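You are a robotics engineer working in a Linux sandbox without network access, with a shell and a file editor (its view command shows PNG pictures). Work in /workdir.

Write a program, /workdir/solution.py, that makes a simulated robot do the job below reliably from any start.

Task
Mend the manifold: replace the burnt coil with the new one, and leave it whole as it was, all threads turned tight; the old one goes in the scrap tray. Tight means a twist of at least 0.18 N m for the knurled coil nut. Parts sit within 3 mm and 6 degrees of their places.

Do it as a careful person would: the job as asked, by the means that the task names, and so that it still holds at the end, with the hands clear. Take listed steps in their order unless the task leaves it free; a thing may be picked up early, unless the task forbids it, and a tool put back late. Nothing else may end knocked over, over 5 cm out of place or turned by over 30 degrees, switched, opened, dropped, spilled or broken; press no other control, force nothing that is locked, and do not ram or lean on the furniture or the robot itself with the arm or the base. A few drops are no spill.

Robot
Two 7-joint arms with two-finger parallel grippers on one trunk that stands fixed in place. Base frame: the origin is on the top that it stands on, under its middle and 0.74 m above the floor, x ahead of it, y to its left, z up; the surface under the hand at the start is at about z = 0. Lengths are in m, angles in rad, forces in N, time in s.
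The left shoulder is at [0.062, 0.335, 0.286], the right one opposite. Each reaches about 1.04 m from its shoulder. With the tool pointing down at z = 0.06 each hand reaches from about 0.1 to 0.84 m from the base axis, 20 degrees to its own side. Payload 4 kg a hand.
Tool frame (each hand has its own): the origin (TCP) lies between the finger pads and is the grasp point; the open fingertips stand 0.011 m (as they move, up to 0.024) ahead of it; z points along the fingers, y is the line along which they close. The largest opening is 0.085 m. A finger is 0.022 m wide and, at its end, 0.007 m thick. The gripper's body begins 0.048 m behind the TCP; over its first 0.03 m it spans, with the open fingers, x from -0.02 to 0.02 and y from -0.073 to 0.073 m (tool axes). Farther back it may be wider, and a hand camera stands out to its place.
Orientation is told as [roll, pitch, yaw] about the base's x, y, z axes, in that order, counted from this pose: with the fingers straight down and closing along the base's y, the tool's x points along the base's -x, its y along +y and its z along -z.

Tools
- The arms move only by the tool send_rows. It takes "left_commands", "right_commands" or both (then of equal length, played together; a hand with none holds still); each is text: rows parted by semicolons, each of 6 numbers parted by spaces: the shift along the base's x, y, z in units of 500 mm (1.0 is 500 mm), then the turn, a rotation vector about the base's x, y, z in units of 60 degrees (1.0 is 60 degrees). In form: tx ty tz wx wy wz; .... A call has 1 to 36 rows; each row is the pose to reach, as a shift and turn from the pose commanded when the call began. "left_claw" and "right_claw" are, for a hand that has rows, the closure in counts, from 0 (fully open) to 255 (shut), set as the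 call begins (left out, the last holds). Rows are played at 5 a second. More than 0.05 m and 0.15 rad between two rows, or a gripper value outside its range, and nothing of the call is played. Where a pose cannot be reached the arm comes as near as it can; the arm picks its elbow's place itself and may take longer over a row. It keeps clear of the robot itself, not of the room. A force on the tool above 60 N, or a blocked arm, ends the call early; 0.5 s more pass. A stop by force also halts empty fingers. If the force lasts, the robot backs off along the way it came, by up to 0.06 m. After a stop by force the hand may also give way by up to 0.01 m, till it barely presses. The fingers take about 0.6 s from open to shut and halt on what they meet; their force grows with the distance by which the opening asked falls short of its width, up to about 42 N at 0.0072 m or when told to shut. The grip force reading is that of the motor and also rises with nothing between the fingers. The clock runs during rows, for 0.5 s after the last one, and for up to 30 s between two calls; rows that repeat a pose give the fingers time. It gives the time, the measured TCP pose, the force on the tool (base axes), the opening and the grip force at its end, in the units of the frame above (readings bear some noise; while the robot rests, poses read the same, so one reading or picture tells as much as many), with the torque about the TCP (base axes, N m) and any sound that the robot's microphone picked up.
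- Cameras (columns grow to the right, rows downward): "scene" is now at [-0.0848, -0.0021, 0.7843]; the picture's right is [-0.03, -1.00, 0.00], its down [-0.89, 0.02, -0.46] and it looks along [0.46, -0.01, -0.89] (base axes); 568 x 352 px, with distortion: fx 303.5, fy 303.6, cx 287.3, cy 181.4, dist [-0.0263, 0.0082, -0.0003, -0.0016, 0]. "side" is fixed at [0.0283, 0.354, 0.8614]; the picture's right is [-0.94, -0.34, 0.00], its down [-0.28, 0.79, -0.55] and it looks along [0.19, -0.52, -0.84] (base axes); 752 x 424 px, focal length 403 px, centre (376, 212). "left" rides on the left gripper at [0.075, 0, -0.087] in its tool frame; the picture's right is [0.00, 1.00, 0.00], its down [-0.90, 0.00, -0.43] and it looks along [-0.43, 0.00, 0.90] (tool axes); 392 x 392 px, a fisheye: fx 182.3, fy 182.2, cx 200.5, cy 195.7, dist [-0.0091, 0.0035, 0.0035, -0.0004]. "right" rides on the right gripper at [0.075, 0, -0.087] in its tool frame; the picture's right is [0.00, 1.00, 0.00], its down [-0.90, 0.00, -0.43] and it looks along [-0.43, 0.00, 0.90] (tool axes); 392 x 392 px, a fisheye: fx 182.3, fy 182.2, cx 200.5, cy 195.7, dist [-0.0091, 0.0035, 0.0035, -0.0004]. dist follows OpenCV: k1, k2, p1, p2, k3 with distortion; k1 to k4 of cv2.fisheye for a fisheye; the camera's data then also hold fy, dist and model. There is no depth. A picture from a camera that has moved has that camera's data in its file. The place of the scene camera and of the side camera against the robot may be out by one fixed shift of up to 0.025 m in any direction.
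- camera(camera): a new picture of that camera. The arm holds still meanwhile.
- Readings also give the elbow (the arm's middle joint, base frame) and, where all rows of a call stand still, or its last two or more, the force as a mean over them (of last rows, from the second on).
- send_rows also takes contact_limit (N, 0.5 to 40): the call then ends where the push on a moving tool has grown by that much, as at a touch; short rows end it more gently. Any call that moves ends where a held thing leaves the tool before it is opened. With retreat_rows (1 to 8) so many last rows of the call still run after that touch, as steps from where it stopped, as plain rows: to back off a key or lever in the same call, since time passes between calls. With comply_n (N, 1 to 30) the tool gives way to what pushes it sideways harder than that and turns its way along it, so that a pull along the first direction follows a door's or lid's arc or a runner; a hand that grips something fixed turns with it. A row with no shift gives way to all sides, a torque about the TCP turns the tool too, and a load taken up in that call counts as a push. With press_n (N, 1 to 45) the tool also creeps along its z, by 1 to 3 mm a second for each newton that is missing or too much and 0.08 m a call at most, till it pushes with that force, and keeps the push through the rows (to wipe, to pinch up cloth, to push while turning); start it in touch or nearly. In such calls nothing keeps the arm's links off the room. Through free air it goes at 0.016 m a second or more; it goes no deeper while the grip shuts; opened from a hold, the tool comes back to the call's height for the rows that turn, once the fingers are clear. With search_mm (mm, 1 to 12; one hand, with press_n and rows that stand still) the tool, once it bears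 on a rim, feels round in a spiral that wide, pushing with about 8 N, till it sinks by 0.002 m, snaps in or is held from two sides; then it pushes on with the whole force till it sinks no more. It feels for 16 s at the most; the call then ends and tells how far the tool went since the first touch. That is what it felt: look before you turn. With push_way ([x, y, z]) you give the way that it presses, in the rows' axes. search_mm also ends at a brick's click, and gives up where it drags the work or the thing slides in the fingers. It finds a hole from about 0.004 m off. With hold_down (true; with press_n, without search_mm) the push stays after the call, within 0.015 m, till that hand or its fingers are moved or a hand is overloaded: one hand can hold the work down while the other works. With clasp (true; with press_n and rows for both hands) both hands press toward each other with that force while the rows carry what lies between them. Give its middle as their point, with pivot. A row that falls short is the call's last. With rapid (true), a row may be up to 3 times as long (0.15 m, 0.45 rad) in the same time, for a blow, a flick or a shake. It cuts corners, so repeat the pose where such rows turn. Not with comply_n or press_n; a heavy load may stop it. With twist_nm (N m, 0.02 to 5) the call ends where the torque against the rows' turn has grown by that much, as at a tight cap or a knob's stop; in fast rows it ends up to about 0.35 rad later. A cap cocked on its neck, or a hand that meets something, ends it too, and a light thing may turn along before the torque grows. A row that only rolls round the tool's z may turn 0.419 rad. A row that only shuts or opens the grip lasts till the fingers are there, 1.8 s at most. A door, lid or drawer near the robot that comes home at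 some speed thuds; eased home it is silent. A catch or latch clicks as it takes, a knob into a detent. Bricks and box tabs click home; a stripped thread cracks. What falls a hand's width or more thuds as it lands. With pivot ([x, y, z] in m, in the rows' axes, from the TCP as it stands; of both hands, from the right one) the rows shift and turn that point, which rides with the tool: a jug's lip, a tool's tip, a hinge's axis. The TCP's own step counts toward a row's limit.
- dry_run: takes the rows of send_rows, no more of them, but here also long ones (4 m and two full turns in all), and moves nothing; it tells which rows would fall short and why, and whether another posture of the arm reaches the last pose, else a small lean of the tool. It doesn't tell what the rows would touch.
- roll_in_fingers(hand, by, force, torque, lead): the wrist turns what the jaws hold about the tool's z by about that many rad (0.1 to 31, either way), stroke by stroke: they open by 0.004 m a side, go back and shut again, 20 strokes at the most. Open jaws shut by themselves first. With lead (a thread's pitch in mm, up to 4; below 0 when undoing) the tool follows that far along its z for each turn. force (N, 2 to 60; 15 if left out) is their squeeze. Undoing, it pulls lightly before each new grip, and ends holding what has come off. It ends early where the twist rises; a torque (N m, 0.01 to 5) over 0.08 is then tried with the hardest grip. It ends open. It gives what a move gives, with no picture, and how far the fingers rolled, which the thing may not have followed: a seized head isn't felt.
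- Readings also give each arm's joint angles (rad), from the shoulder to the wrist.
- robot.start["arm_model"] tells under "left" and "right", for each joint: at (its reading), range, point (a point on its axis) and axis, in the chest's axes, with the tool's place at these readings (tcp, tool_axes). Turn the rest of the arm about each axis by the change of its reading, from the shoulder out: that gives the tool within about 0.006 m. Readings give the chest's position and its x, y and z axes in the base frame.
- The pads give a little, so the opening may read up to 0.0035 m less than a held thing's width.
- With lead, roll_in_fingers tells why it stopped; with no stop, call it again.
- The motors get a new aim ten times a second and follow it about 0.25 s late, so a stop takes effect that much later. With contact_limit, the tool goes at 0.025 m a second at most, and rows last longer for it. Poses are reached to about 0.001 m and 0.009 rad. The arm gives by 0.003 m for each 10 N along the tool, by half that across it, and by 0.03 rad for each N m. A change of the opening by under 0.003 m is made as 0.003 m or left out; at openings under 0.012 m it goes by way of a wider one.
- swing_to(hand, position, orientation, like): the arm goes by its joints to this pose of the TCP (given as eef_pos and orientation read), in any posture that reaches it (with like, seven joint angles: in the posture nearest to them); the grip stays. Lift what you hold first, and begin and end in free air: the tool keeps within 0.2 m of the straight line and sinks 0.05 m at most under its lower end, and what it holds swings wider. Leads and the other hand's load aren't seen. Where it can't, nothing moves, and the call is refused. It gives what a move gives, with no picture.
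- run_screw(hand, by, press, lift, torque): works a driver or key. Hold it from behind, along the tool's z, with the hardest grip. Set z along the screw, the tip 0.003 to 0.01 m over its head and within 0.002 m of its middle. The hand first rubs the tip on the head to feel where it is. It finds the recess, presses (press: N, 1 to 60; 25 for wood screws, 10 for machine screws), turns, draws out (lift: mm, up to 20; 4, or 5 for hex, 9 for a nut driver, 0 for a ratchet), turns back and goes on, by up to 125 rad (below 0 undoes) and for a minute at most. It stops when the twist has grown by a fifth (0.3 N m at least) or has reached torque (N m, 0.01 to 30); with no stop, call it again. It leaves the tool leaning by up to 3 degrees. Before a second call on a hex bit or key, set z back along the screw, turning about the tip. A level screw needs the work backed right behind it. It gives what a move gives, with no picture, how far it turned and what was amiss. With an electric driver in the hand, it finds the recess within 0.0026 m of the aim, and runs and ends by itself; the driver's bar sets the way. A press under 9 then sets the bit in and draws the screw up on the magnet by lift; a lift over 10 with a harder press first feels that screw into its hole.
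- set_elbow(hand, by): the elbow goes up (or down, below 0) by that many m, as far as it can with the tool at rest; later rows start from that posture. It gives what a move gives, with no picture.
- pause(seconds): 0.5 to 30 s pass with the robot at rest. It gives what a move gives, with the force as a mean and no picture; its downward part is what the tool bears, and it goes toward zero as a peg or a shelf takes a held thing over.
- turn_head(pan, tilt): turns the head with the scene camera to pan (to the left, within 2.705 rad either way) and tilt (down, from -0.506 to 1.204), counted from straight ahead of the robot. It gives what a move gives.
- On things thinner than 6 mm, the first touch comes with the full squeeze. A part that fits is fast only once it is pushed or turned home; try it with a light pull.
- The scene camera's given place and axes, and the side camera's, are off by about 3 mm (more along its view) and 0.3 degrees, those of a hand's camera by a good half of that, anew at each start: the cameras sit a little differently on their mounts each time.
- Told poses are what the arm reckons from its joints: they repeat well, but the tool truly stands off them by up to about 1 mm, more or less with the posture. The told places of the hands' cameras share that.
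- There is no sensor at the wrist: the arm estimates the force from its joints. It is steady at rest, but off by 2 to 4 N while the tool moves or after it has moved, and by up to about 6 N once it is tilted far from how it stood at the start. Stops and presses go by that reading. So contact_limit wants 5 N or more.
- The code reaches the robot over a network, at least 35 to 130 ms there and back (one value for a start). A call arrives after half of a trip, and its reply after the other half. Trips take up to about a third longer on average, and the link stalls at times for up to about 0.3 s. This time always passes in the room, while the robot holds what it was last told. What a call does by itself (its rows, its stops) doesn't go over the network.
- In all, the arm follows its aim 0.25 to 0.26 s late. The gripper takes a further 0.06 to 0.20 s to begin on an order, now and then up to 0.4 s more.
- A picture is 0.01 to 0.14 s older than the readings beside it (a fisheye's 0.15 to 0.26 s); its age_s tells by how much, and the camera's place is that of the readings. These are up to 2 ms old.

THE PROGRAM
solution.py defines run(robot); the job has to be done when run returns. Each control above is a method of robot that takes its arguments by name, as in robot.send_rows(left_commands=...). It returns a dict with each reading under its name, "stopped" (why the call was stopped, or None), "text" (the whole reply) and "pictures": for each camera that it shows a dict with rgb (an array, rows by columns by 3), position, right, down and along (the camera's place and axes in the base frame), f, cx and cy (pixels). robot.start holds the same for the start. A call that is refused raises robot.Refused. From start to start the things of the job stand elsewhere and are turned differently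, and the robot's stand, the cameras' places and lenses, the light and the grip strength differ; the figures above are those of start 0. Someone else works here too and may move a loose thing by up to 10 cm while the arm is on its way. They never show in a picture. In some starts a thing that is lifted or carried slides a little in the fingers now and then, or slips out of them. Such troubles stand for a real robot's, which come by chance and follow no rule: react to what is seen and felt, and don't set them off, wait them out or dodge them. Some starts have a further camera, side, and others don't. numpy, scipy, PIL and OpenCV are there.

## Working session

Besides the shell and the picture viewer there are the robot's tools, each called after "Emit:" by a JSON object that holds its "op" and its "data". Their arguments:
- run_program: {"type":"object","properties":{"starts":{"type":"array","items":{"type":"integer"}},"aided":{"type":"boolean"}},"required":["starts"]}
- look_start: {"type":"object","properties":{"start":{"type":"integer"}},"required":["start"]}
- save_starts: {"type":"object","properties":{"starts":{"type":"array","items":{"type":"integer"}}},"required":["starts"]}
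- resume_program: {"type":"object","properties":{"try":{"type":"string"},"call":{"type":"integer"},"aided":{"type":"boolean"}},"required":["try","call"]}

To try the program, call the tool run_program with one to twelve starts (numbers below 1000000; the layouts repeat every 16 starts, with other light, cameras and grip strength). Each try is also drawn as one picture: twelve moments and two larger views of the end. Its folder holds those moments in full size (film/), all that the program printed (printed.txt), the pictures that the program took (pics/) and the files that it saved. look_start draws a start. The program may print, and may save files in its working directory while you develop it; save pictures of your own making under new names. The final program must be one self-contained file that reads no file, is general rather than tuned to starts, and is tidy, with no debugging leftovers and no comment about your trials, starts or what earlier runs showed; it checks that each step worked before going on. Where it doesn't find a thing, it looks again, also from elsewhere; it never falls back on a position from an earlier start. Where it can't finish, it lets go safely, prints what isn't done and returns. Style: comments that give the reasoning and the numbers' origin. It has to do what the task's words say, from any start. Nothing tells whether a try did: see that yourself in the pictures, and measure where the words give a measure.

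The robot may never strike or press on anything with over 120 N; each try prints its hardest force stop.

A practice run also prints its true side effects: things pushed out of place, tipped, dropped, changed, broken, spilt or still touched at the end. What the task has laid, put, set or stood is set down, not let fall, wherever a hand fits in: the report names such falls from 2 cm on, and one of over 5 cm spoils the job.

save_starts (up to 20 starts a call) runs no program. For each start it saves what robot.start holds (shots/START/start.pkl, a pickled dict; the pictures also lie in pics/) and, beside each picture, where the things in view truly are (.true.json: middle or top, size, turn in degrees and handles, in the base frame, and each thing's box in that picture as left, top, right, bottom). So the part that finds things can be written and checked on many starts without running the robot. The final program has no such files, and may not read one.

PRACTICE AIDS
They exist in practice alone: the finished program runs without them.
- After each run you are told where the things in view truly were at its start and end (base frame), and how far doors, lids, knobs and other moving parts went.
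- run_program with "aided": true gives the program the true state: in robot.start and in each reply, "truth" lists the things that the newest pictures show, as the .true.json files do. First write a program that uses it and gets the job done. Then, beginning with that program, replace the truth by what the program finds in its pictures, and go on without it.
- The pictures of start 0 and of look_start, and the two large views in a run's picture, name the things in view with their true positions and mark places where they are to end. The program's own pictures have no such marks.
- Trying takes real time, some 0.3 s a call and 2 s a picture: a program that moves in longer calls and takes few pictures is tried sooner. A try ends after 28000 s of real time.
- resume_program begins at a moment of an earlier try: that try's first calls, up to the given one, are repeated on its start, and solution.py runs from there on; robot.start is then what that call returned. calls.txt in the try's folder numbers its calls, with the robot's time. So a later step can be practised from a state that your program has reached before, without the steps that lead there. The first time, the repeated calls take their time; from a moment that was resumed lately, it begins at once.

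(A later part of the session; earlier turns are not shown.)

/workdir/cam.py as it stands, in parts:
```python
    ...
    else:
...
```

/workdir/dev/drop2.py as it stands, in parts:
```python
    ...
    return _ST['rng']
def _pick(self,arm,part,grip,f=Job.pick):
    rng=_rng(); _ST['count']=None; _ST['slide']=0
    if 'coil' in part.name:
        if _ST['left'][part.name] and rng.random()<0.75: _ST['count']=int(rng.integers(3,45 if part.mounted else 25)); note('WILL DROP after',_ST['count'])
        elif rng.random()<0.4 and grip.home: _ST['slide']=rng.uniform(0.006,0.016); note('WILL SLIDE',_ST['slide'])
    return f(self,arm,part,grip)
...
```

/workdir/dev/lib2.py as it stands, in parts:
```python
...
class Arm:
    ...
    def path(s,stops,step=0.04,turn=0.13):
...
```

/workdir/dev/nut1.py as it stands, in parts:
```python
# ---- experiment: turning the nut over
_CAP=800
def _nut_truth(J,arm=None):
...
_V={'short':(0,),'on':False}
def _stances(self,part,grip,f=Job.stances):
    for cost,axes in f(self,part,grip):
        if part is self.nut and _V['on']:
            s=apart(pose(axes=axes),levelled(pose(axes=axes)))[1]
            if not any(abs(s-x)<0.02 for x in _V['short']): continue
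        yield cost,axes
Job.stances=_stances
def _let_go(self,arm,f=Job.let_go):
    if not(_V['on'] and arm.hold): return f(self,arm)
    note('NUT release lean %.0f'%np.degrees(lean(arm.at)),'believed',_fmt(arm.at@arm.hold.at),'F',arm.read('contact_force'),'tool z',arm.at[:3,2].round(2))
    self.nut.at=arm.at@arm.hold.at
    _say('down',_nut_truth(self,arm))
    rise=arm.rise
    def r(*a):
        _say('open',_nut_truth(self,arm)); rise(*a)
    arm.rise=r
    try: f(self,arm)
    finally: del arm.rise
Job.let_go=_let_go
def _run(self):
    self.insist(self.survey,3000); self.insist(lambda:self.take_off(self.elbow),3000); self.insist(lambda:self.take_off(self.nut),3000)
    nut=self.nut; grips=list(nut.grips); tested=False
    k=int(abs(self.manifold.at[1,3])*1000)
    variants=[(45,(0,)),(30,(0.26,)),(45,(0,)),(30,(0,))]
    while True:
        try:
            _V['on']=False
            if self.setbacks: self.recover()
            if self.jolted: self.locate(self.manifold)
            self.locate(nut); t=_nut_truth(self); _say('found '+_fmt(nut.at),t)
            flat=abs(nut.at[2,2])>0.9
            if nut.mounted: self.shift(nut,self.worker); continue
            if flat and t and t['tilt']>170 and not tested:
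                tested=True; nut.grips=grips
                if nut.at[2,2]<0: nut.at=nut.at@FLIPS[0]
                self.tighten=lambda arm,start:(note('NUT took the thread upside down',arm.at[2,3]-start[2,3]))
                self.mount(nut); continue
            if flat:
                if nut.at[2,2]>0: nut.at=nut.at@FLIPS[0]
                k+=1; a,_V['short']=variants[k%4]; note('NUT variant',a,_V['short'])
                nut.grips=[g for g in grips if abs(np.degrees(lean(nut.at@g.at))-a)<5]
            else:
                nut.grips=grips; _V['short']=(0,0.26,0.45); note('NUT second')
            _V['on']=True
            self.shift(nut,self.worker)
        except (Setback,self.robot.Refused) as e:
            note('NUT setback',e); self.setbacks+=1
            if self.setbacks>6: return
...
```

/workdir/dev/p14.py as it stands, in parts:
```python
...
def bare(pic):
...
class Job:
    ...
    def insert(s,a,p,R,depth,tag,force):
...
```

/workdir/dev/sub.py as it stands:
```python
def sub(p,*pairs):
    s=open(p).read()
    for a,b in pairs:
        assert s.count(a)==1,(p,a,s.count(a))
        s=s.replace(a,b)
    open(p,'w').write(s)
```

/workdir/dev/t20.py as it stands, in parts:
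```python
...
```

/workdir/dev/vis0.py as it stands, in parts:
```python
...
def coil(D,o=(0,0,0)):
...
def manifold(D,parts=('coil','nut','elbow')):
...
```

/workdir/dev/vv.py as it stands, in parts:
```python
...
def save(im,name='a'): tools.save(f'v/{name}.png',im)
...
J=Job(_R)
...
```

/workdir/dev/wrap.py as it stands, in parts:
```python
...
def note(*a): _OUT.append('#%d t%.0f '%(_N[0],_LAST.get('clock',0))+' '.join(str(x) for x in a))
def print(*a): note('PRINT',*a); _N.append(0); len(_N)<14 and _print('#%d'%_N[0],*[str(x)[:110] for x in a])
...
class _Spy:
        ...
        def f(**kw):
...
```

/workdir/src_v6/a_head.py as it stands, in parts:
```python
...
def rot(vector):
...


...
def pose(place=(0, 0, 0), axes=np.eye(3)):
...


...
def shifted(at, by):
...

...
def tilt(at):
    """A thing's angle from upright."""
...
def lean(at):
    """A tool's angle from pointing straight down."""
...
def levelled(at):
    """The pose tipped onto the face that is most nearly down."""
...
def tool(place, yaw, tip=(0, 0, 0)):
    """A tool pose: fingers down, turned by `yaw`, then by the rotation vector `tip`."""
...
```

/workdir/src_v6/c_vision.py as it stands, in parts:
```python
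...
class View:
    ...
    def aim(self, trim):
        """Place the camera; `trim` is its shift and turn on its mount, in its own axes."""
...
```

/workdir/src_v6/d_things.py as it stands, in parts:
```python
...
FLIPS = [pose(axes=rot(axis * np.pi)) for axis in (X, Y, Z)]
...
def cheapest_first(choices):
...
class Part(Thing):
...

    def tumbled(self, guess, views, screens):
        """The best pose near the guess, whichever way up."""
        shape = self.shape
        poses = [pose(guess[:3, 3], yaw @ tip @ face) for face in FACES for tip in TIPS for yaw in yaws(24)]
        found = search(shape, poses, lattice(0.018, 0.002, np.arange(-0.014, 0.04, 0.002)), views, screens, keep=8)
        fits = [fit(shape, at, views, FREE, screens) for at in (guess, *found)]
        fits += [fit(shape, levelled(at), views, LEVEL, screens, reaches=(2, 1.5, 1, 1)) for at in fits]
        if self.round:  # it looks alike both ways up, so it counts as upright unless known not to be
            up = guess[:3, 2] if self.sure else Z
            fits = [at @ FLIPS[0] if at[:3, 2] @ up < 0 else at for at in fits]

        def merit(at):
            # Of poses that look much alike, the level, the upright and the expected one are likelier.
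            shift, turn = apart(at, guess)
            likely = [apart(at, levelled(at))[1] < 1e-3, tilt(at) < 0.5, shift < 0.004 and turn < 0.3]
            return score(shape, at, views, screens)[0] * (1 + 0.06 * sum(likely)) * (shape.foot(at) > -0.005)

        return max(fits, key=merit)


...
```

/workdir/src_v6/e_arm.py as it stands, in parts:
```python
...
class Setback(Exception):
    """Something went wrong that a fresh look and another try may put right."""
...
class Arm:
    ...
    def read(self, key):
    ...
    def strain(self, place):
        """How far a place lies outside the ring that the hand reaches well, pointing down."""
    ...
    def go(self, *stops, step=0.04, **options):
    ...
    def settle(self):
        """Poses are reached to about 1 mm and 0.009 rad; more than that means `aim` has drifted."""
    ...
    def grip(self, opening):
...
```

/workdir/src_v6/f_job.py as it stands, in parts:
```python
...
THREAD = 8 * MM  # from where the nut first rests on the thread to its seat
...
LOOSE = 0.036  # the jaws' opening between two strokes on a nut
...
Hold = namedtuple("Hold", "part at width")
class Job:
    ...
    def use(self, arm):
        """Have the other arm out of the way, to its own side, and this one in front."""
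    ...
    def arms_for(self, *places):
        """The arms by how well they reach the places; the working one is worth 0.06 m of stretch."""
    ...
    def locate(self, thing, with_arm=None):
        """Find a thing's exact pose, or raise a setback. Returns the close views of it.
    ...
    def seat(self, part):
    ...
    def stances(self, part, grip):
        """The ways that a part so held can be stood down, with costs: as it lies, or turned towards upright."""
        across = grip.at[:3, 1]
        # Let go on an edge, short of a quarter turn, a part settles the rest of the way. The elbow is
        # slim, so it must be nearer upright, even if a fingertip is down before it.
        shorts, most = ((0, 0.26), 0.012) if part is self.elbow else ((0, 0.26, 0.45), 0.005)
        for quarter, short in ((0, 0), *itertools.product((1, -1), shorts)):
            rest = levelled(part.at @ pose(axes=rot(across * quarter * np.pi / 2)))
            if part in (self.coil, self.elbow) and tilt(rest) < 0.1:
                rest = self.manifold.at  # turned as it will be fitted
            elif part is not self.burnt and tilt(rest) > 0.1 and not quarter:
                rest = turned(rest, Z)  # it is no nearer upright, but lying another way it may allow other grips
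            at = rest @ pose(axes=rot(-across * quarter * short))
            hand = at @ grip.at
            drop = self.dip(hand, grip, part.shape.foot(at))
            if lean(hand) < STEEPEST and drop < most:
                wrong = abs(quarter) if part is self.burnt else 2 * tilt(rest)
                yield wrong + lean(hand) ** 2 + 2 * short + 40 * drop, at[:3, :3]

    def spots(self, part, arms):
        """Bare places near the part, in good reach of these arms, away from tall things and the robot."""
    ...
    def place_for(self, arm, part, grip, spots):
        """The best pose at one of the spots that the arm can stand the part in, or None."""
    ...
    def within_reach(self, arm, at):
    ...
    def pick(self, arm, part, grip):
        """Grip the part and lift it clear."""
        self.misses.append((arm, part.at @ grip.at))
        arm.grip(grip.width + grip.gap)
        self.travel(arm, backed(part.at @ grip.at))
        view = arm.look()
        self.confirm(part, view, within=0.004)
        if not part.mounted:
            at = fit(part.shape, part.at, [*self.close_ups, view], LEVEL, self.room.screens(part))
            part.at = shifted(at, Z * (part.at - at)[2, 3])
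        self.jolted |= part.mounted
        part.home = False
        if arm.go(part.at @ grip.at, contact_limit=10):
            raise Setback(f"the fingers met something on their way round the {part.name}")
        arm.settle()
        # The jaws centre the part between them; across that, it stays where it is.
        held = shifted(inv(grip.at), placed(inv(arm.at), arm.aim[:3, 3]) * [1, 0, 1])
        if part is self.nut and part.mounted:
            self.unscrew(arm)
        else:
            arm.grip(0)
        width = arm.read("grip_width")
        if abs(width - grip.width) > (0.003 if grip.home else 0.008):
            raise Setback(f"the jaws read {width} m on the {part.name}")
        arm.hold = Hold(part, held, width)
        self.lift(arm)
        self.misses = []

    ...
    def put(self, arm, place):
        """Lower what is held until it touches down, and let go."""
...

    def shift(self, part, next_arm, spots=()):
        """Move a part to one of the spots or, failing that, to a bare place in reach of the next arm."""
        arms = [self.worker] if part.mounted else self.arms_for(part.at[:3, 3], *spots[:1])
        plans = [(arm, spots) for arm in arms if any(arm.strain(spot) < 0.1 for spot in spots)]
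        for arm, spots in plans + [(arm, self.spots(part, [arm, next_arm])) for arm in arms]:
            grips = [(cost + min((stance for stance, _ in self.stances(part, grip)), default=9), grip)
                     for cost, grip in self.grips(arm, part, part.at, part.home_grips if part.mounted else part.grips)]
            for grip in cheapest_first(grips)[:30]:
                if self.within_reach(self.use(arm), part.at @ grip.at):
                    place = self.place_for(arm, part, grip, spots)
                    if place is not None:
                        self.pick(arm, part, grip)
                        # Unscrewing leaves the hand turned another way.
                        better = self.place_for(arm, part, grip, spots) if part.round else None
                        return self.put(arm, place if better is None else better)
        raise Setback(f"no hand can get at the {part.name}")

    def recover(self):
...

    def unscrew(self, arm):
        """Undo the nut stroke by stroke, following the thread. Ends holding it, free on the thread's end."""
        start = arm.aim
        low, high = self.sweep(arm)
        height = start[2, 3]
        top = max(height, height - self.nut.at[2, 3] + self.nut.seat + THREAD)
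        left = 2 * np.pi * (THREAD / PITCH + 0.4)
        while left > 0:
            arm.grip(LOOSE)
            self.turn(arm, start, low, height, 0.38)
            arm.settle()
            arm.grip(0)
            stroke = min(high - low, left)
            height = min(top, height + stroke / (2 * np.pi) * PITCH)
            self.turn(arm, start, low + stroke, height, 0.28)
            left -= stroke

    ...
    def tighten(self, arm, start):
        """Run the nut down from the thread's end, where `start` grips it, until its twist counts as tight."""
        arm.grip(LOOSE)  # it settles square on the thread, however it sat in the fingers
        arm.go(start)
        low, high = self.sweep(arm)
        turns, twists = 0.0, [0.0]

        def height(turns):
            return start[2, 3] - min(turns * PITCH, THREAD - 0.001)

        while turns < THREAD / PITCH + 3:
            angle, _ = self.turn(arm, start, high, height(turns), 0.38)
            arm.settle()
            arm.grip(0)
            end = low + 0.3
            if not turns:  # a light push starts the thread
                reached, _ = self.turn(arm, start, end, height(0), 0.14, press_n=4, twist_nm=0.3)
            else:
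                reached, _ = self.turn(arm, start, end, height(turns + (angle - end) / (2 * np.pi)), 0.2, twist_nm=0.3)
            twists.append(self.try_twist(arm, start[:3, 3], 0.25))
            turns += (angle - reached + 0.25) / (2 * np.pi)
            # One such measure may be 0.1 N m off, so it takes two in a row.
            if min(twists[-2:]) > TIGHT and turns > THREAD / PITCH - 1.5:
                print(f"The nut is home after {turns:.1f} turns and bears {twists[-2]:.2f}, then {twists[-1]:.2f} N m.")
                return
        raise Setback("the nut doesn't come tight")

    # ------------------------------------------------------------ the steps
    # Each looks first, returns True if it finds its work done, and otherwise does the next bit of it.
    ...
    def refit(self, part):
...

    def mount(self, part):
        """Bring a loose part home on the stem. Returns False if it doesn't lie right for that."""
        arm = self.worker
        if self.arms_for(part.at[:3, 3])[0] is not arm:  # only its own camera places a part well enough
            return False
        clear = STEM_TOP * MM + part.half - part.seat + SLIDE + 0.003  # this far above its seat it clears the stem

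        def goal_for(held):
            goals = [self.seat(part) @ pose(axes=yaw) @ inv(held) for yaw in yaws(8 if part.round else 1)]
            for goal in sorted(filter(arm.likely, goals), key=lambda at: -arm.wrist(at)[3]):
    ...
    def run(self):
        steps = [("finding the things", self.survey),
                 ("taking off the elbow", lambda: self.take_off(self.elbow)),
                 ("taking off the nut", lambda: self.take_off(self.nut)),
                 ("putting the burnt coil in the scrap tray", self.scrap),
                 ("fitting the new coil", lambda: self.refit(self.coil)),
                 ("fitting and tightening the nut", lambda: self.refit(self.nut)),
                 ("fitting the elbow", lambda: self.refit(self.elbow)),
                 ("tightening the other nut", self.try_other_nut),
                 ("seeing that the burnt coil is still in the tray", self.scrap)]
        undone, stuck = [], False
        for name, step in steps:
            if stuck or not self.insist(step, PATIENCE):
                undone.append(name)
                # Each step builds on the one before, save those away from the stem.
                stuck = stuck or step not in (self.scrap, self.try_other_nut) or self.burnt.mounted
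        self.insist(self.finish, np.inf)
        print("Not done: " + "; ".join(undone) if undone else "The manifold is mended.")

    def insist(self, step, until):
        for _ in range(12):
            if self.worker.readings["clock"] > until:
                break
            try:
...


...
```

```bash
cd /workdir; cat dev/vv.py | head -30; cat > dev/t23.py <<'E'
exec(open('dev/vv.py').read())
J.room.bare[:]=True; J.room.tall[:]=0
J.manifold.at=pose((0.164,0.083,0),rot(Z*np.radians(-109)))
arm=J.arms[1]; J.worker=arm; arm.aim=tool((0.3,0.16,0.08),1.5)
J.route=lambda *a:[1]
nut=J.nut
def plan(at):
    nut.at=at
    grips=[(cost+min((s for s,_ in J.stances(nut,g)),default=9),g) for cost,g in J.grips(arm,nut,at,nut.grips)]
    grips.sort(key=lambda e:e[0]); out=None
    for c,g in grips[:6]:
        p=J.place_for(arm,nut,g,J.spots(nut,[arm,arm]))
        print('  cost %.2f lean %.0f width %.0f'%(c,np.degrees(lean(at@g.at)),g.width*1e3),'TCP in part',(g.at[:3,3]*1e3).round(1),None if p is None else 'tilt %.0f hand %.0f'%(np.degrees(tilt(p)),np.degrees(lean(p@g.at))))
        out=out if out is not None else p
    return levelled(out)
at=pose((0.312,0.162,0.0061),rot(X*np.pi))
for k in range(2): print(k); at=plan(at)
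E
python3 dev/t23.py
```

```text
import sys,pickle,glob,time,os
sys.path.insert(0,'/workdir')
for f in sorted(glob.glob('/workdir/'+os.environ.get('SRC','src')+'/*.py')): exec(compile(open(f).read(),f,'exec'))
from cam import crop,gam
import tools
from tools import grid
def save(im,name='a'): tools.save(f'v/{name}.png',im)
def shots(r): return pickle.load(open(('' if r.startswith('runs') else 'runs/')+r+'/shots.pkl','rb'))
def log(r): return pickle.load(open(('' if r.startswith('runs') else 'runs/')+r+'/log.pkl','rb'))
def toolpose(x):
    h=x['cam']; r=x['read']; return pose(r[h+'_eef_pos'],Rotation.from_euler('xyz',r[h+'_orientation']).as_matrix()@TOOL_DOWN)
def mkview(x,trim=None):
    if trim is None: trim=x.get('trim',np.zeros(6))
    sc=[(Shape(hand_solids(x['read'][x['cam']+'_grip_width']),0.05),toolpose(x))] if x['cam'] in('left','right') else []
    return View(x['pic'],sc,trim)
def tr(x,name,near=None):
    c=[t for t in x['truth'] if t['name']==name]
    if near is not None: c.sort(key=lambda t:norm(np.array(t['centre'])-near))
    return c[0] if c else None
OFF={'manifold base':(0,0,-0.052),'scrap tray':(0,0,-0.015),'new coil':(0,0.002,0),'burnt coil':(0,0.002,0),'drain elbow':(0,-0.007,0),'knurled coil nut':(0,0,0)}
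class _R:
    start={f'{h}_{k}':[0,0,0] for h in('left','right') for k in('eef_pos','orientation')}
J=Job(_R)
TH={'manifold base':J.manifold,'scrap tray':J.tray,'new coil':J.coil,'burnt coil':J.burnt,'drain elbow':J.elbow,'knurled coil nut':J.nut}
SH={k:v.shape for k,v in TH.items()}; BY={v.name:v for v in TH.values()}
def tpose(t): return pose(t['centre'],rot(Z*np.radians(t['yaw'])))@pose(OFF[t['name']])
def draw(view,items,centre,half,size=300,label=None,g=0.75):
    a=centre-view.eye; dist=norm(a); a=a/dist; r=np.cross(view.axes[:,1],a); r/=norm(r); d=np.cross(a,r)
    gg=np.linspace(-half,half,size); W=centre+gg[None,:,None]*r+gg[:,None,None]*d; uv=view.project(W).astype(np.float32)
    im=gam(cv2.remap(view.picture['rgb'],uv[...,0],uv[...,1],cv2.INTER_CUBIC),g).copy()
0
  cost 4.99 lean 45 width 26 TCP in part [  0.   14.2 -20. ] tilt 90 hand 45
  cost 5.04 lean 30 width 26 TCP in part [  0.   10.  -21.6] tilt 90 hand 60
  cost 5.08 lean 45 width 26 TCP in part [-14.2   0.  -20. ] tilt 90 hand 45
  cost 5.12 lean 30 width 26 TCP in part [ 10.    0.  -21.6] tilt 105 hand 45
  cost 5.14 lean 30 width 26 TCP in part [-10.    0.  -21.6] tilt 116 hand 34
  cost 5.14 lean 45 width 26 TCP in part [  0.   14.2 -20. ] tilt 90 hand 45
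1
  cost 1.84 lean 45 width 26 TCP in part [-0.  14.2 14.2] tilt 15 hand 30
  cost 1.90 lean 30 width 26 TCP in part [-0.  17.4 10. ] tilt 15 hand 45
  cost 2.00 lean 45 width 26 TCP in part [-0.  14.2 14.2] tilt 15 hand 30
  cost 2.06 lean 30 width 26 TCP in part [-0.  17.4 10. ] tilt 15 hand 45
  cost 2.08 lean 60 width 26 TCP in part [-0.  10.  17.4] tilt 0 hand 30
  cost 2.12 lean 15 width 26 TCP in part [-0.  19.4  5.2] tilt 26 hand 49
```

```bash
cd /workdir; cat > /tmp/e1.py <<'E'
import sys; sys.path.insert(0,'dev')
from sub import sub
sub('src/f_job.py',
("""        # Let go on an edge, short of a quarter turn, a part settles the rest of the way. The elbow is
        # slim, so it must be nearer upright, even if a fingertip is down before it.
        shorts, most = ((0, 0.26), 0.012) if part is self.elbow else ((0, 0.26, 0.45), 0.005)
""","""        # Let go on an edge, short of a quarter turn, a part settles the rest of the way. The elbow is
        # slim, so it must be nearer upright, even if a fingertip is down before it.
        shorts, most = ((0, 0.26), 0.012) if part is self.elbow else ((0, 0.26, 0.45), 0.005)
        if part is self.nut and abs(part.at[2, 2]) > 0.7:
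            shorts = (0,)  # it goes onto its rim, where it topples at 0.44 rad
"""),
("for _ in range(12):\n            if self.worker","for _ in range(20):\n            if self.worker"))
sub('src/d_things.py',
("""        if self.round:  # it looks alike both ways up, so it counts as upright unless known not to be
            up = guess[:3, 2] if self.sure else Z
            fits = [at @ FLIPS[0] if at[:3, 2] @ up < 0 else at for at in fits]
""","""        if self.round:
            fits = [self.right_way_up(at, guess) for at in fits]
"""),
("""    def tumbled(self, guess""","""    def right_way_up(self, at, guess):
        \"\"\"The nut looks alike both ways up, so it counts as upright unless it is known how it lay.

        If it has toppled off its rim, which takes it 19 mm along its axis, it lies on the face that went ahead.
        \"\"\"
        axis = guess[:3, 2]
        up = axis - Z * (axis @ (at - guess)[:3, 3]) / 0.019 if self.sure else Z
        return at if at[:3, 2] @ up > 0 else at @ FLIPS[0]

    def tumbled(self, guess"""))
E
python3 /tmp/e1.py; python3 dev/t23.py | head -8
python3 - <<'E'
s=open('dev/nut1.py').read()
a=s.index("def _stances"); b=s.index("def _let_go")
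s=s[:a]+s[b:]
s=s.replace("""                k+=1; a,_V['short']=variants[k%4]; note('NUT variant',a,_V['short'])
                nut.grips=[g for g in grips if abs(np.degrees(lean(nut.at@g.at))-a)<5]
""","                note('NUT variant')\n").replace("_CAP=800","_CAP=720")
s=s.replace("""def _run(self):""","""def _pick(self,arm,part,grip,f=Job.pick):
    if part is self.nut: note('NUT grip lean %.0f'%np.degrees(lean(part.at@grip.at)),arm.side[0],'w%.0f'%(grip.width*1e3))
    return f(self,arm,part,grip)
Job.pick=_pick
def _run(self):""")
open('dev/nut2.py','w').write(s)
E
sed -n '/^def _run/,$p' dev/nut2.py; ./build.sh dev dev/nut2.py
```

```text
0
  cost 4.99 lean 45 width 26 TCP in part [  0.   14.2 -20. ] tilt 90 hand 45
  cost 5.04 lean 30 width 26 TCP in part [  0.   10.  -21.6] tilt 90 hand 60
  cost 5.08 lean 45 width 26 TCP in part [-14.2   0.  -20. ] tilt 90 hand 45
  cost 5.12 lean 30 width 26 TCP in part [ 10.    0.  -21.6] tilt 90 hand 60
  cost 5.14 lean 45 width 26 TCP in part [  0.   14.2 -20. ] tilt 90 hand 45
  cost 5.33 lean 60 width 26 TCP in part [  0.   17.4 -16.7] tilt 90 hand 30
1
def _run(self):
    self.insist(self.survey,3000); self.insist(lambda:self.take_off(self.elbow),3000); self.insist(lambda:self.take_off(self.nut),3000)
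    nut=self.nut; grips=list(nut.grips); tested=False
    k=int(abs(self.manifold.at[1,3])*1000)
    variants=[(45,(0,)),(30,(0.26,)),(45,(0,)),(30,(0,))]
    while True:
        try:
            _V['on']=False
            if self.setbacks: self.recover()
            if self.jolted: self.locate(self.manifold)
            self.locate(nut); t=_nut_truth(self); _say('found '+_fmt(nut.at),t)
            flat=abs(nut.at[2,2])>0.9
            if nut.mounted: self.shift(nut,self.worker); continue
            if flat and t and t['tilt']>170 and not tested:
                tested=True; nut.grips=grips
                if nut.at[2,2]<0: nut.at=nut.at@FLIPS[0]
                self.tighten=lambda arm,start:(note('NUT took the thread upside down',arm.at[2,3]-start[2,3]))
                self.mount(nut); continue
            if flat:
                if nut.at[2,2]>0: nut.at=nut.at@FLIPS[0]
                note('NUT variant')
            else:
                nut.grips=grips; _V['short']=(0,0.26,0.45); note('NUT second')
            _V['on']=True
            self.shift(nut,self.worker)
        except (Setback,self.robot.Refused) as e:
            note('NUT setback',e); self.setbacks+=1
            if self.setbacks>6: return
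Job.run=_run
1761 solution.py
```

Emit:
{"op": "run_program", "data": {"starts": [1,2,3,4,6,9], "aided": true}}

```text
start 1: the program ran to its end; ended at 730 s after 550 calls; force stops 0; side effects: none; picture: runs/041_start1/film.png
truly, at the start (base frame, m): manifold base middle [0.164, 0.083, 0.052], turned -109.0 degrees; new coil middle [0.232, 0.331, 0.026], turned -58.0 degrees; blue coil middle [0.149, 0.044, 0.06], turned -109.0 degrees; knurled coil nut middle [0.178, 0.123, 0.084], turned -109.0 degrees; drain elbow middle [0.185, 0.12, 0.103], turned -109.0 degrees; knurled coil nut middle [0.15, 0.044, 0.084], turned -109.0 degrees; drain elbow middle [0.157, 0.041, 0.103], turned -109.0 degrees; burnt coil middle [0.176, 0.123, 0.06], turned -109.0 degrees; scrap top [0.198, -0.159, 0.004], turned -101.0 degrees; manifold leaflet middle [0.466, -0.061, 0.133], turned -93.0 degrees; display bezel middle [0.319, 0.555, 0.013], turned -90.0 degrees; panel dial middle [0.279, 0.52, 0.017], turned -90.0 degrees; fascia middle [0.391, 0.65, 0.02], turned -90.0 degrees; scrap tray middle [0.198, -0.159, 0.015], turned -101.0 degrees; panel dial rack middle [0.271, 0.555, 0.009], turned -90.0 degrees; panel dial middle [0.279, 0.59, 0.017], turned -90.0 degrees
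truly, at the end (base frame, m): manifold base middle [0.164, 0.083, 0.052], turned -109.0 degrees; new coil middle [0.232, 0.331, 0.026], turned -58.0 degrees; blue coil middle [0.149, 0.044, 0.06], turned -109.0 degrees; knurled coil nut middle [0.317, 0.177, 0.007], turned -50.0 degrees; drain elbow middle [0.295, 0.031, 0.01], turned -109.0 degrees; knurled coil nut middle [0.15, 0.044, 0.084], turned -109.0 degrees; drain elbow middle [0.157, 0.041, 0.103], turned -109.0 degrees; burnt coil middle [0.176, 0.124, 0.06], turned -109.0 degrees; scrap top [0.198, -0.159, 0.004], turned -101.0 degrees; manifold leaflet middle [0.466, -0.061, 0.133], turned -93.0 degrees; spare coil board middle [0.208, 0.274, 0.004], turned -80.0 degrees; scrap tray middle [0.198, -0.159, 0.015], turned -101.0 degrees
#161 The nut has slipped out of the fingers.
#317 The nut has slipped out of the fingers.
CAPPED

start 2: the program ran to its end; ended at 723 s after 409 calls; force stops 0; side effects: none; picture: runs/041_start2/film.png
truly, at the start (base frame, m): manifold base middle [0.236, -0.311, 0.052], turned -70.0 degrees; new coil middle [0.145, -0.11, 0.026], turned -29.0 degrees; blue coil middle [0.248, -0.351, 0.06], turned -70.0 degrees; knurled coil nut middle [0.222, -0.271, 0.084], turned -70.0 degrees; drain elbow middle [0.228, -0.269, 0.103], turned -70.0 degrees; knurled coil nut middle [0.25, -0.35, 0.084], turned -70.0 degrees; drain elbow middle [0.257, -0.348, 0.103], turned -70.0 degrees; burnt coil middle [0.22, -0.272, 0.06], turned -70.0 degrees; scrap top [0.107, -0.577, 0.004], turned -69.0 degrees; manifold leaflet middle [0.486, -0.419, 0.133], turned -90.0 degrees; scrap tray middle [0.107, -0.577, 0.015], turned -69.0 degrees; panel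 dial middle [0.279, 0.12, 0.017], turned -90.0 degrees; display bezel middle [0.319, 0.155, 0.013], turned -90.0 degrees
truly, at the end (base frame, m): manifold base middle [0.236, -0.311, 0.052], turned -70.0 degrees; new coil middle [0.145, -0.11, 0.026], turned -29.0 degrees; blue coil middle [0.248, -0.351, 0.06], turned -70.0 degrees; knurled coil nut middle [0.278, -0.295, 0.019], turned 101.0 degrees; drain elbow middle [0.342, -0.164, 0.01], turned -70.0 degrees; knurled coil nut middle [0.25, -0.35, 0.084], turned -70.0 degrees; drain elbow middle [0.257, -0.348, 0.103], turned -70.0 degrees; burnt coil middle [0.219, -0.272, 0.06], turned -67.0 degrees; scrap top [0.107, -0.577, 0.004], turned -69.0 degrees; spare coil board middle [0.178, -0.124, 0.004], turned -80.0 degrees; manifold leaflet middle [0.486, -0.419, 0.133], turned -90.0 degrees; panel dial middle [0.279, 0.12, 0.017], turned -90.0 degrees; scrap tray middle [0.107, -0.577, 0.015], turned -69.0 degrees; trim ring middle [0.231, 0.12, 0.018], turned -90.0 degrees; panel dial rack middle [0.271, 0.155, 0.009], turned -90.0 degrees; display bezel middle [0.319, 0.155, 0.013], turned -90.0 degrees
#287 The nut has slipped out of the fingers.
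CAPPED

start 3: the program ran to its end; ended at 721 s after 649 calls; force stops 0; side effects: none; picture: runs/041_start3/film.png
truly, at the start (base frame, m): manifold base middle [0.171, 0.043, 0.052], turned -74.0 degrees; new coil middle [0.161, 0.298, 0.026], turned 95.0 degrees; blue coil middle [0.181, 0.002, 0.06], turned -74.0 degrees; knurled coil nut middle [0.16, 0.083, 0.084], turned -74.0 degrees; drain elbow middle [0.166, 0.085, 0.103], turned -74.0 degrees; knurled coil nut middle [0.182, 0.003, 0.084], turned -74.0 degrees; drain elbow middle [0.189, 0.004, 0.103], turned -74.0 degrees; burnt coil middle [0.158, 0.083, 0.06], turned -74.0 degrees; scrap top [0.194, -0.172, 0.004], turned -121.0 degrees; manifold leaflet middle [0.487, 0.054, 0.133], turned -106.0 degrees; scrap tray middle [0.194, -0.172, 0.015], turned -121.0 degrees; spare coil board middle [0.218, 0.281, 0.004], turned -54.0 degrees; panel dial middle [0.279, 0.52, 0.017], turned -90.0 degrees; display bezel middle [0.319, 0.555, 0.013], turned -90.0 degrees; trim ring middle [0.231, 0.52, 0.018], turned -90.0 degrees
truly, at the end (base frame, m): manifold base middle [0.171, 0.043, 0.052], turned -74.0 degrees; new coil middle [0.161, 0.298, 0.026], turned 95.0 degrees; blue coil middle [0.181, 0.002, 0.06], turned -74.0 degrees; knurled coil nut middle [0.302, 0.055, 0.013], turned 10.0 degrees; drain elbow middle [0.304, 0.128, 0.01], turned -75.0 degrees; knurled coil nut middle [0.182, 0.003, 0.084], turned -74.0 degrees; drain elbow middle [0.189, 0.005, 0.103], turned -74.0 degrees; burnt coil middle [0.158, 0.083, 0.06], turned -74.0 degrees; scrap top [0.194, -0.172, 0.004], turned -121.0 degrees; manifold leaflet middle [0.487, 0.054, 0.133], turned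 -106.0 degrees; spare coil board middle [0.218, 0.281, 0.004], turned -54.0 degrees; scrap tray middle [0.194, -0.172, 0.015], turned -121.0 degrees; panel dial middle [0.279, 0.52, 0.017], turned -90.0 degrees
CAPPED

start 4: the program ran to its end; ended at 722 s after 440 calls; force stops 0; side effects: vb nut1 is still touched; picture: runs/041_start4/film.png
truly, at the start (base frame, m): manifold base middle [0.266, 0.08, 0.052], turned -105.0 degrees; new coil middle [0.178, 0.214, 0.02], turned 15.0 degrees; blue coil middle [0.253, 0.04, 0.06], turned -105.0 degrees; knurled coil nut middle [0.277, 0.121, 0.084], turned -105.0 degrees; drain elbow middle [0.284, 0.119, 0.103], turned -105.0 degrees; knurled coil nut middle [0.255, 0.04, 0.084], turned -105.0 degrees; drain elbow middle [0.262, 0.038, 0.103], turned -105.0 degrees; burnt coil middle [0.275, 0.121, 0.06], turned -105.0 degrees; scrap top [0.206, -0.148, 0.004], turned -74.0 degrees; manifold leaflet middle [0.501, 0.1, 0.133], turned -80.0 degrees; scrap tray middle [0.206, -0.148, 0.015], turned -74.0 degrees; spare coil board middle [0.214, 0.29, 0.004], turned -97.0 degrees
truly, at the end (base frame, m): manifold base middle [0.266, 0.081, 0.052], turned -105.0 degrees; new coil middle [0.178, 0.214, 0.02], turned 15.0 degrees; blue coil middle [0.253, 0.041, 0.06], turned -105.0 degrees; knurled coil nut middle [0.348, -0.11, 0.013], turned 58.0 degrees; drain elbow middle [0.159, 0.112, 0.01], turned -105.0 degrees; knurled coil nut middle [0.255, 0.04, 0.084], turned -105.0 degrees; drain elbow middle [0.262, 0.038, 0.103], turned -105.0 degrees; burnt coil middle [0.275, 0.122, 0.06], turned -105.0 degrees; scrap top [0.206, -0.148, 0.004], turned -74.0 degrees; scrap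 tray middle [0.206, -0.148, 0.015], turned -74.0 degrees; manifold leaflet middle [0.501, 0.1, 0.133], turned -80.0 degrees; spare coil board middle [0.214, 0.29, 0.004], turned -97.0 degrees
#121 The nut isn't at [ 0.34 -0.07].
CAPPED

start 6: the program ran to its end; ended at 725 s after 394 calls; force stops 0; side effects: none; picture: runs/041_start6/film.png
truly, at the start (base frame, m): manifold base middle [0.265, -0.027, 0.052], turned -84.0 degrees; new coil middle [0.238, 0.147, 0.018], turned -97.0 degrees; blue coil middle [0.267, -0.069, 0.06], turned -84.0 degrees; knurled coil nut middle [0.26, 0.015, 0.084], turned -84.0 degrees; drain elbow middle [0.267, 0.016, 0.103], turned -84.0 degrees; knurled coil nut middle [0.269, -0.069, 0.084], turned -84.0 degrees; drain elbow middle [0.276, -0.068, 0.103], turned -84.0 degrees; burnt coil middle [0.258, 0.015, 0.06], turned -84.0 degrees; scrap top [0.209, -0.249, 0.004], turned -93.0 degrees; manifold leaflet middle [0.493, -0.006, 0.133], turned -94.0 degrees; scrap tray middle [0.209, -0.249, 0.015], turned -93.0 degrees; panel dial middle [0.279, 0.42, 0.017], turned -90.0 degrees; spare coil board middle [0.096, 0.169, 0.004], turned -61.0 degrees
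truly, at the end (base frame, m): manifold base middle [0.264, -0.027, 0.052], turned -84.0 degrees; new coil middle [0.238, 0.147, 0.018], turned -97.0 degrees; blue coil middle [0.267, -0.069, 0.06], turned -84.0 degrees; knurled coil nut middle [0.259, 0.015, 0.084], turned -123.0 degrees; drain elbow middle [0.156, -0.036, 0.01], turned -84.0 degrees; knurled coil nut middle [0.269, -0.069, 0.084], turned -84.0 degrees; drain elbow middle [0.275, -0.068, 0.103], turned -84.0 degrees; burnt coil middle [0.257, 0.014, 0.06], turned -78.0 degrees; scrap top [0.209, -0.249, 0.004], turned -93.0 degrees; manifold leaflet middle [0.493, -0.006, 0.133], turned -94.0 degrees; spare coil board middle [0.096, 0.169, 0.004], turned -61.0 degrees; scrap tray middle [0.209, -0.249, 0.015], turned -93.0 degrees; panel dial middle [0.279, 0.42, 0.017], turned -90.0 degrees; trim ring middle [0.231, 0.42, 0.018], turned -90.0 degrees
CAPPED

start 9: the program ran to its end; ended at 721 s after 499 calls; force stops 0; side effects: none; picture: runs/041_start9/film.png
truly, at the start (base frame, m): manifold base middle [0.218, -0.352, 0.052], turned -80.0 degrees; new coil middle [0.064, -0.239, 0.022], turned 106.0 degrees; blue coil middle [0.224, -0.394, 0.06], turned -80.0 degrees; knurled coil nut middle [0.211, -0.311, 0.084], turned -80.0 degrees; drain elbow middle [0.218, -0.31, 0.103], turned -80.0 degrees; knurled coil nut middle [0.226, -0.394, 0.084], turned -80.0 degrees; drain elbow middle [0.233, -0.392, 0.103], turned -80.0 degrees; burnt coil middle [0.209, -0.311, 0.06], turned -80.0 degrees; scrap top [0.097, -0.565, 0.004], turned -125.0 degrees; manifold leaflet middle [0.443, -0.481, 0.133], turned -92.0 degrees; display bezel middle [0.269, 0.105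, 0.013], turned -90.0 degrees; scrap tray middle [0.097, -0.565, 0.015], turned -125.0 degrees; panel dial middle [0.229, 0.07, 0.017], turned -90.0 degrees; fascia middle [0.341, 0.2, 0.02], turned -90.0 degrees
truly, at the end (base frame, m): manifold base middle [0.218, -0.352, 0.052], turned -80.0 degrees; new coil middle [0.064, -0.239, 0.022], turned 106.0 degrees; blue coil middle [0.224, -0.394, 0.06], turned -80.0 degrees; knurled coil nut middle [0.341, -0.17, 0.013], turned -62.0 degrees; drain elbow middle [0.262, -0.173, 0.01], turned -80.0 degrees; knurled coil nut middle [0.226, -0.394, 0.084], turned -80.0 degrees; drain elbow middle [0.233, -0.392, 0.103], turned -80.0 degrees; burnt coil middle [0.209, -0.311, 0.06], turned -80.0 degrees; scrap top [0.097, -0.565, 0.004], turned -125.0 degrees; spare coil board middle [0.104, -0.164, 0.004], turned -89.0 degrees; panel dial middle [0.229, 0.07, 0.017], turned -90.0 degrees; display bezel middle [0.269, 0.105, 0.013], turned -90.0 degrees; trim ring middle [0.181, 0.07, 0.018], turned -90.0 degrees; panel dial rack middle [0.221, 0.105, 0.009], turned -90.0 degrees; manifold leaflet middle [0.443, -0.481, 0.133], turned -92.0 degrees; panel dial middle [0.229, 0.14, 0.017], turned -90.0 degrees
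CAPPED
```

```bash
cd /workdir; cp final_036.py solution.py; cat > dev/n.sh <<'E'
for r in "$@"; do echo "== $r"; grep NUT runs/$r/out.txt | sed -E 's/^#[0-9]+ t[0-9]+ NUT //; s/\.0//g; s/  +/ /g; s/believed <\[[^]]*\] yaw [-0-9.]+ /b /; s/ F \[.*//; s/found <\[[^]]*\] yaw [-0-9.]+ /found /; s/, .yaw., -?[0-9]+//; s/[(),\x27]//g; s/(down|open) \[[^]]*\]/\1/; s/tilt //g; s/release lean/rel/; s/grip lean/g/' | tr '\n' '|' | sed 's/|variant|/\nA /g; s/|second|/\n  B /g; s/|setback/\n   setback/g'; echo; done
E
sh dev/n.sh $(ls runs | grep ^041)
```

```text
== 041_start1
g 0 r w26|found 0> [316 161 7] 0
A g 30 r w26|rel 30 b 179.8>|down 0|open 0|found 180> [317 161 7] 0
A g 30 r w26|rel 30 b 179.9>|down 0|open 0|found 180> [317 161 7] 0
A g 30 r w26
   setback the held thing left the tool|found 0> [320 164 7] 0
A g 45 r w26|rel 45 b 89.9>|down 90|open 90|found 90> [321 163 13] 90
  B g 30 r w26|rel 34 b 25.9>|down 154|open 180|found 0> [320 161 7] 180|g 0 r w26
   setback the nut passes the thread so it is upside down|found 180> [317 161 7] 180
A g 45 r w26|rel 45 b 89.9>|down 90|open 90|found 90> [314 161 13] 90
  B g 30 r w26|rel 45 b 14.8>|down 15|open 0|found 0> [316 163 7] 0
A g 45 r w26
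   setback the held thing left the tool|
== 041_start2
g 0 l w26|found 0> [329 -94 7] 0
A g 45 l w26|rel 45 b 90.3>|down 90|open 90|found 90> [325 -89 13] 90
  B g 45 l w26
   setback the nut isnt where it was|found 90> [325 -89 13] 90
  B g 45 l w26|rel 30 b 14.7>|down 165|open 180|found 0> [329 -89 7] 180|g 0 l w26|took the thread upside down 0009986814981321757|found 0> [222 -271 84] 180|g 0 l w26
   setback the jaws read 006 m on the nut|found 0> [221 -271 83] 180|g 0 l w26
   setback the held thing left the tool|found 0> [278 -295 19] 180
A g 45 l w26|
== 041_start3
g 0 r w26|found 0> [306 54 7] 0
A g 30 r w26|rel 60 b 90>|down 90|open 90|found 90> [280 182 13] 90
  B g 30 r w26|rel 45 b 15.1>|down 165|open 180|found 0> [327 199 7] 180|g 0 r w26
   setback the nut passes the thread so it is upside down|found 180> [304 54 7] 180
A g 30 r w26|rel 60 b 90.1>|down 90|open 90|found 90> [277 181 13] 90
  B g 30 r w26|rel 46 b 14.4>|down 14|open 0|found 0> [328 199 7] 0
A g 45 r w26|rel 45 b 90>|down 90|open 90|found 90> [305 56 13] 90
  B g 45 r w26|rel 30 b 15.1>|down 165|open 180|found 0> [304 58 7] 180
A g 45 r w26|rel 45 b 90>|down 90|open 90|found 90> [308 56 13] 90
  B g 30 r w26|rel 45 b 14.9>|down 15|open 0|found 0> [305 54 7] 0
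A g 45 r w26|rel 45 b 90.3>|down 90|
== 041_start4
g 0 r w26|found 0> [340 -75 7] 0
A g 45 r w26
   setback the nut isnt where it was|found 0> [299 -132 7] 0
A g 30 r w26|rel 60 b 90.1>|down 90|open 90|found 90> [348 -110 13] 90
  B g 45 r w26|rel 30 b 15.2>|down 165|open 180|found 0> [348 -111 7] 180|g 0 r w26
   setback the nut passes the thread so it is upside down|found 180> [340 -74 7] 180
A g 30 r w26|rel 60 b 89.8>|down 90|open 90|found 90> [353 -122 13] 90
  B g 30 r w26|rel 45 b 14.8>|down 15|open 0|found 0> [351 -118 7] 0
A g 45 r w26|rel 45 b 90.2>|down 90|open 90|found 90> [353 -117 13] 90
  B g 45 r w26|rel 30 b 15>|down 165|open 180|found 0> [350 -111 7] 180
A g 45 r w26|
== 041_start6
g 0 l w26|found 0> [321 211 7] 0
A g 45 l w26|rel 45 b 90.2>|down 90|open 90|found 90> [325 206 13] 90
  B g 30 l w26|rel 45 b 15>|down 165|open 180|found 0> [320 209 7] 180|g 0 l w26|took the thread upside down 00200168117067423|found 0> [260 16 84] 180|g 0 l w26
   setback the jaws read 0061 m on the nut|found 0> [260 14 84] 180|g 0 l w26
   setback the jaws read 0061 m on the nut|found 0> [259 15 84] 180|g 0 l w26|
== 041_start9
g 0 l w26|found 0> [340 -186 7] 0
A g 45 l w26|rel 45 b 90>|down 90|open 90|found 90> [335 -174 13] 90
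  B g 30 l w26|rel 45 b 15>|down 165|open 180|found 0> [343 -173 7] 180|g 0 l w26
   setback the nut passes the thread so it is upside down|found 180> [340 -186 7] 180
A g 45 l w26|rel 45 b 89.9>|down 90|open 90|found 90> [339 -181 13] 90
  B g 30 l w26|rel 45 b 14.8>|down 15|open 0|found 0> [339 -183 7] 0
A g 30 l w26|rel 60 b 89.9>|down 90|open 90|found 90> [335 -175 13] 90
  B g 30 l w26|rel 45 b 14.8>|down 165|open 180|found 0> [343 -171 7] 180
A g 45 l w26|rel 45 b 90.1>|down 90|open 90|found 90> [342 -170 13] 90
  B g 30 l w26|rel 45 b 14.8>|down 16|open 0|found 0> [342 -171 7] 0
A g 45 l w26|rel 45 b 90.1>|down 90|open 90|
```

```bash
cd /workdir; cat > /tmp/e2.py <<'E'
import sys; sys.path.insert(0,'dev')
from sub import sub
sub('src/f_job.py',
('''    def shift(self, part, next_arm, spots=()):
        """Move a part to one of the spots or, failing that, to a bare place in reach of the next arm."""
        arms = [self.worker] if part.mounted else self.arms_for(part.at[:3, 3], *spots[:1])
        plans = [(arm, spots) for arm in arms if any(arm.strain(spot) < 0.1 for spot in spots)]
        for arm, spots in plans + [(arm, self.spots(part, [arm, next_arm])) for arm in arms]:
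            grips = [(cost + min((stance for stance, _ in self.stances(part, grip)), default=9), grip)
                     for cost, grip in self.grips(arm, part, part.at, part.home_grips if part.mounted else part.grips)]
            for grip in cheapest_first(grips)[:30]:
                if self.within_reach(self.use(arm), part.at @ grip.at):
                    place = self.place_for(arm, part, grip, spots)
                    if place is not None:
                        self.pick(arm, part, grip)
                        # Unscrewing leaves the hand turned another way.
                        better = self.place_for(arm, part, grip, spots) if part.round else None
                        return self.put(arm, place if better is None else better)
        raise Setback(f"no hand can get at the {part.name}")
''','''    def plan(self, arm, part, spots):
        """A grip and a place at one of the spots, or None. A fallen part is to end nearer upright, if it can."""
        grips = [(cost + min((stance for stance, _ in self.stances(part, grip)), default=9), grip)
                 for cost, grip in self.grips(arm, part, part.at, part.home_grips if part.mounted else part.grips)]
        others = []
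        for grip in cheapest_first(grips)[:30]:
            if len(others) < 6 and self.within_reach(self.use(arm), part.at @ grip.at):
                place = self.place_for(arm, part, grip, spots)
                if place is None:
                    continue
                if part is self.burnt or tilt(place) < max(0.5, tilt(part.at) - 0.5):
                    return grip, place
                others.append((grip, place))
        return others[0] if others else None

    def shift(self, part, next_arm, spots=()):
        """Move a part to one of the spots or, failing that, to a bare place in reach of the next arm."""
        arms = [self.worker] if part.mounted else self.arms_for(part.at[:3, 3], *spots[:1])
        choices = [(arm, spots) for arm in arms if any(arm.strain(spot) < 0.1 for spot in spots)]
        for arm, spots in choices + [(arm, self.spots(part, [arm, next_arm])) for arm in arms]:
            if plan := self.plan(arm, part, spots):
                grip, place = plan
                unscrewed = part is self.nut and part.mounted  # which leaves the hand turned another way
                self.pick(arm, part, grip)
                better = self.place_for(arm, part, grip, spots) if unscrewed else None
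                return self.put(arm, place if better is None else better)
        raise Setback(f"no hand can get at the {part.name}")
'''),
('''            arm.settle()
            arm.grip(0)
            stroke = min(high - low, left)
''','''            arm.settle()
            arm.grip(0)
            if arm.read("grip_width") < 0.015:  # the jaws are on the stem: the nut hasn't risen with them
                self.grip_loose_nut(arm, start[2, 3])
                raise Setback("the nut isn't on the thread")
            stroke = min(high - low, left)
'''),
('''    def unscrew(self, arm):
''','''    def grip_loose_nut(self, arm, height):
        """A nut that doesn't follow the thread is upside down, and lies on the coil. Grip it there."""
        arm.grip(LOOSE)
        arm.go(shifted(arm.aim, Z * (height - arm.aim[2, 3])), contact_limit=10)
        arm.grip(0)
        arm.hold = Hold(self.nut, inv(arm.at) @ self.seat(self.nut) @ FLIPS[0], arm.read("grip_width"))

    def unscrew(self, arm):
'''),
('''                return
        raise Setback("the nut doesn't come tight")
''','''                return
        self.grip_loose_nut(arm, start[2, 3] - THREAD)
        raise Setback("the nut doesn't come tight")
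'''),
('''    def mount(self, part):
''','''    def refit_nut(self):
        """A nut that fails to go on may have turned the coil, so that is checked whenever the nut is off."""
        return (self.nut.mounted or self.refit(self.coil)) and self.refit(self.nut)

    def mount(self, part):
'''),
('lambda: self.refit(self.nut)),','self.refit_nut),'))
E
python3 /tmp/e2.py; awk 'length>120' src/*.py; python3 dev/t23.py | head -3
for r in 038_start4112 038_start333334; do ls runs/$r/pics | grep png | sed 's/_left.png/L/; s/_right.png/R/' | tr '\n' ' '; echo; done
```

```text
0
  cost 4.99 lean 45 width 26 TCP in part [  0.   14.2 -20. ] tilt 90 hand 45
  cost 5.04 lean 30 width 26 TCP in part [  0.   10.  -21.6] tilt 90 hand 60
000L 000R 000_scene.png 000_side.png 014L 018L 029R 034R 039R 044R 049R 054R 063R 081R 086R 094R 160L 164L 169L 173L 183R 188R 197R 213R 217R 230L 237L 248L 252L 261R 265R 269R 290R 294R 299R 303R 308R 312R 316R 354R 478R 494L 499L 508R 512R 522R 537R 564R 579R 584R 592R 600R 612R 616R 620R 624R 630R 638R 698R 702R 706R 710R 718R 726R 735R 740R 745R 749R 755R 769L 774L 
000L 000R 000_scene.png 000_side.png 014L 018L 024L 029L 034L 038L 043L 048L 057L 075L 080L 089L 151L 156L 160L 164L 172L 180L 190L 195L 199L 203L 208L 212L 217L 221L 226L 230L 235L 239L 244L 248L 257L 272L 277L 281L 285L 290L 294L 299L 303L 313L 330L 334L 345L 362L 366L 374L 382L 394L 398L 402L 406L 412L 421L 480L 484L 489L 493L 501L 510L 520L 525L 529L 533L 539L 550L 554L 
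```

```bash
cd /workdir; cat > /tmp/e3.py <<'E'
import sys; sys.path.insert(0,'dev')
from sub import sub
sub('src/f_job.py',
('''        return (self.nut.mounted or self.refit(self.coil))''','''        if self.nut.at is None:  # it has slipped, perhaps onto the stem
            self.locate(self.nut)
        return (self.nut.mounted or self.refit(self.coil))'''))
E
python3 /tmp/e3.py; python3 dev/t20.py 038_start4112 0.09,0.23 18,230,237,248,252,290,294,316; cp v/t20.png v/a.png;  python3 dev/t20.py 038_start333334 0.24,0.15 14,199,203,208,212,217,221,244; python3 -c "
from PIL import Image; import numpy as np
Image.fromarray(np.vstack([np.array(Image.open('v/a.png')),np.array(Image.open('v/t20.png'))])).resize((960,960)).save('v/t20.png')"
```

```text
(no output)
```

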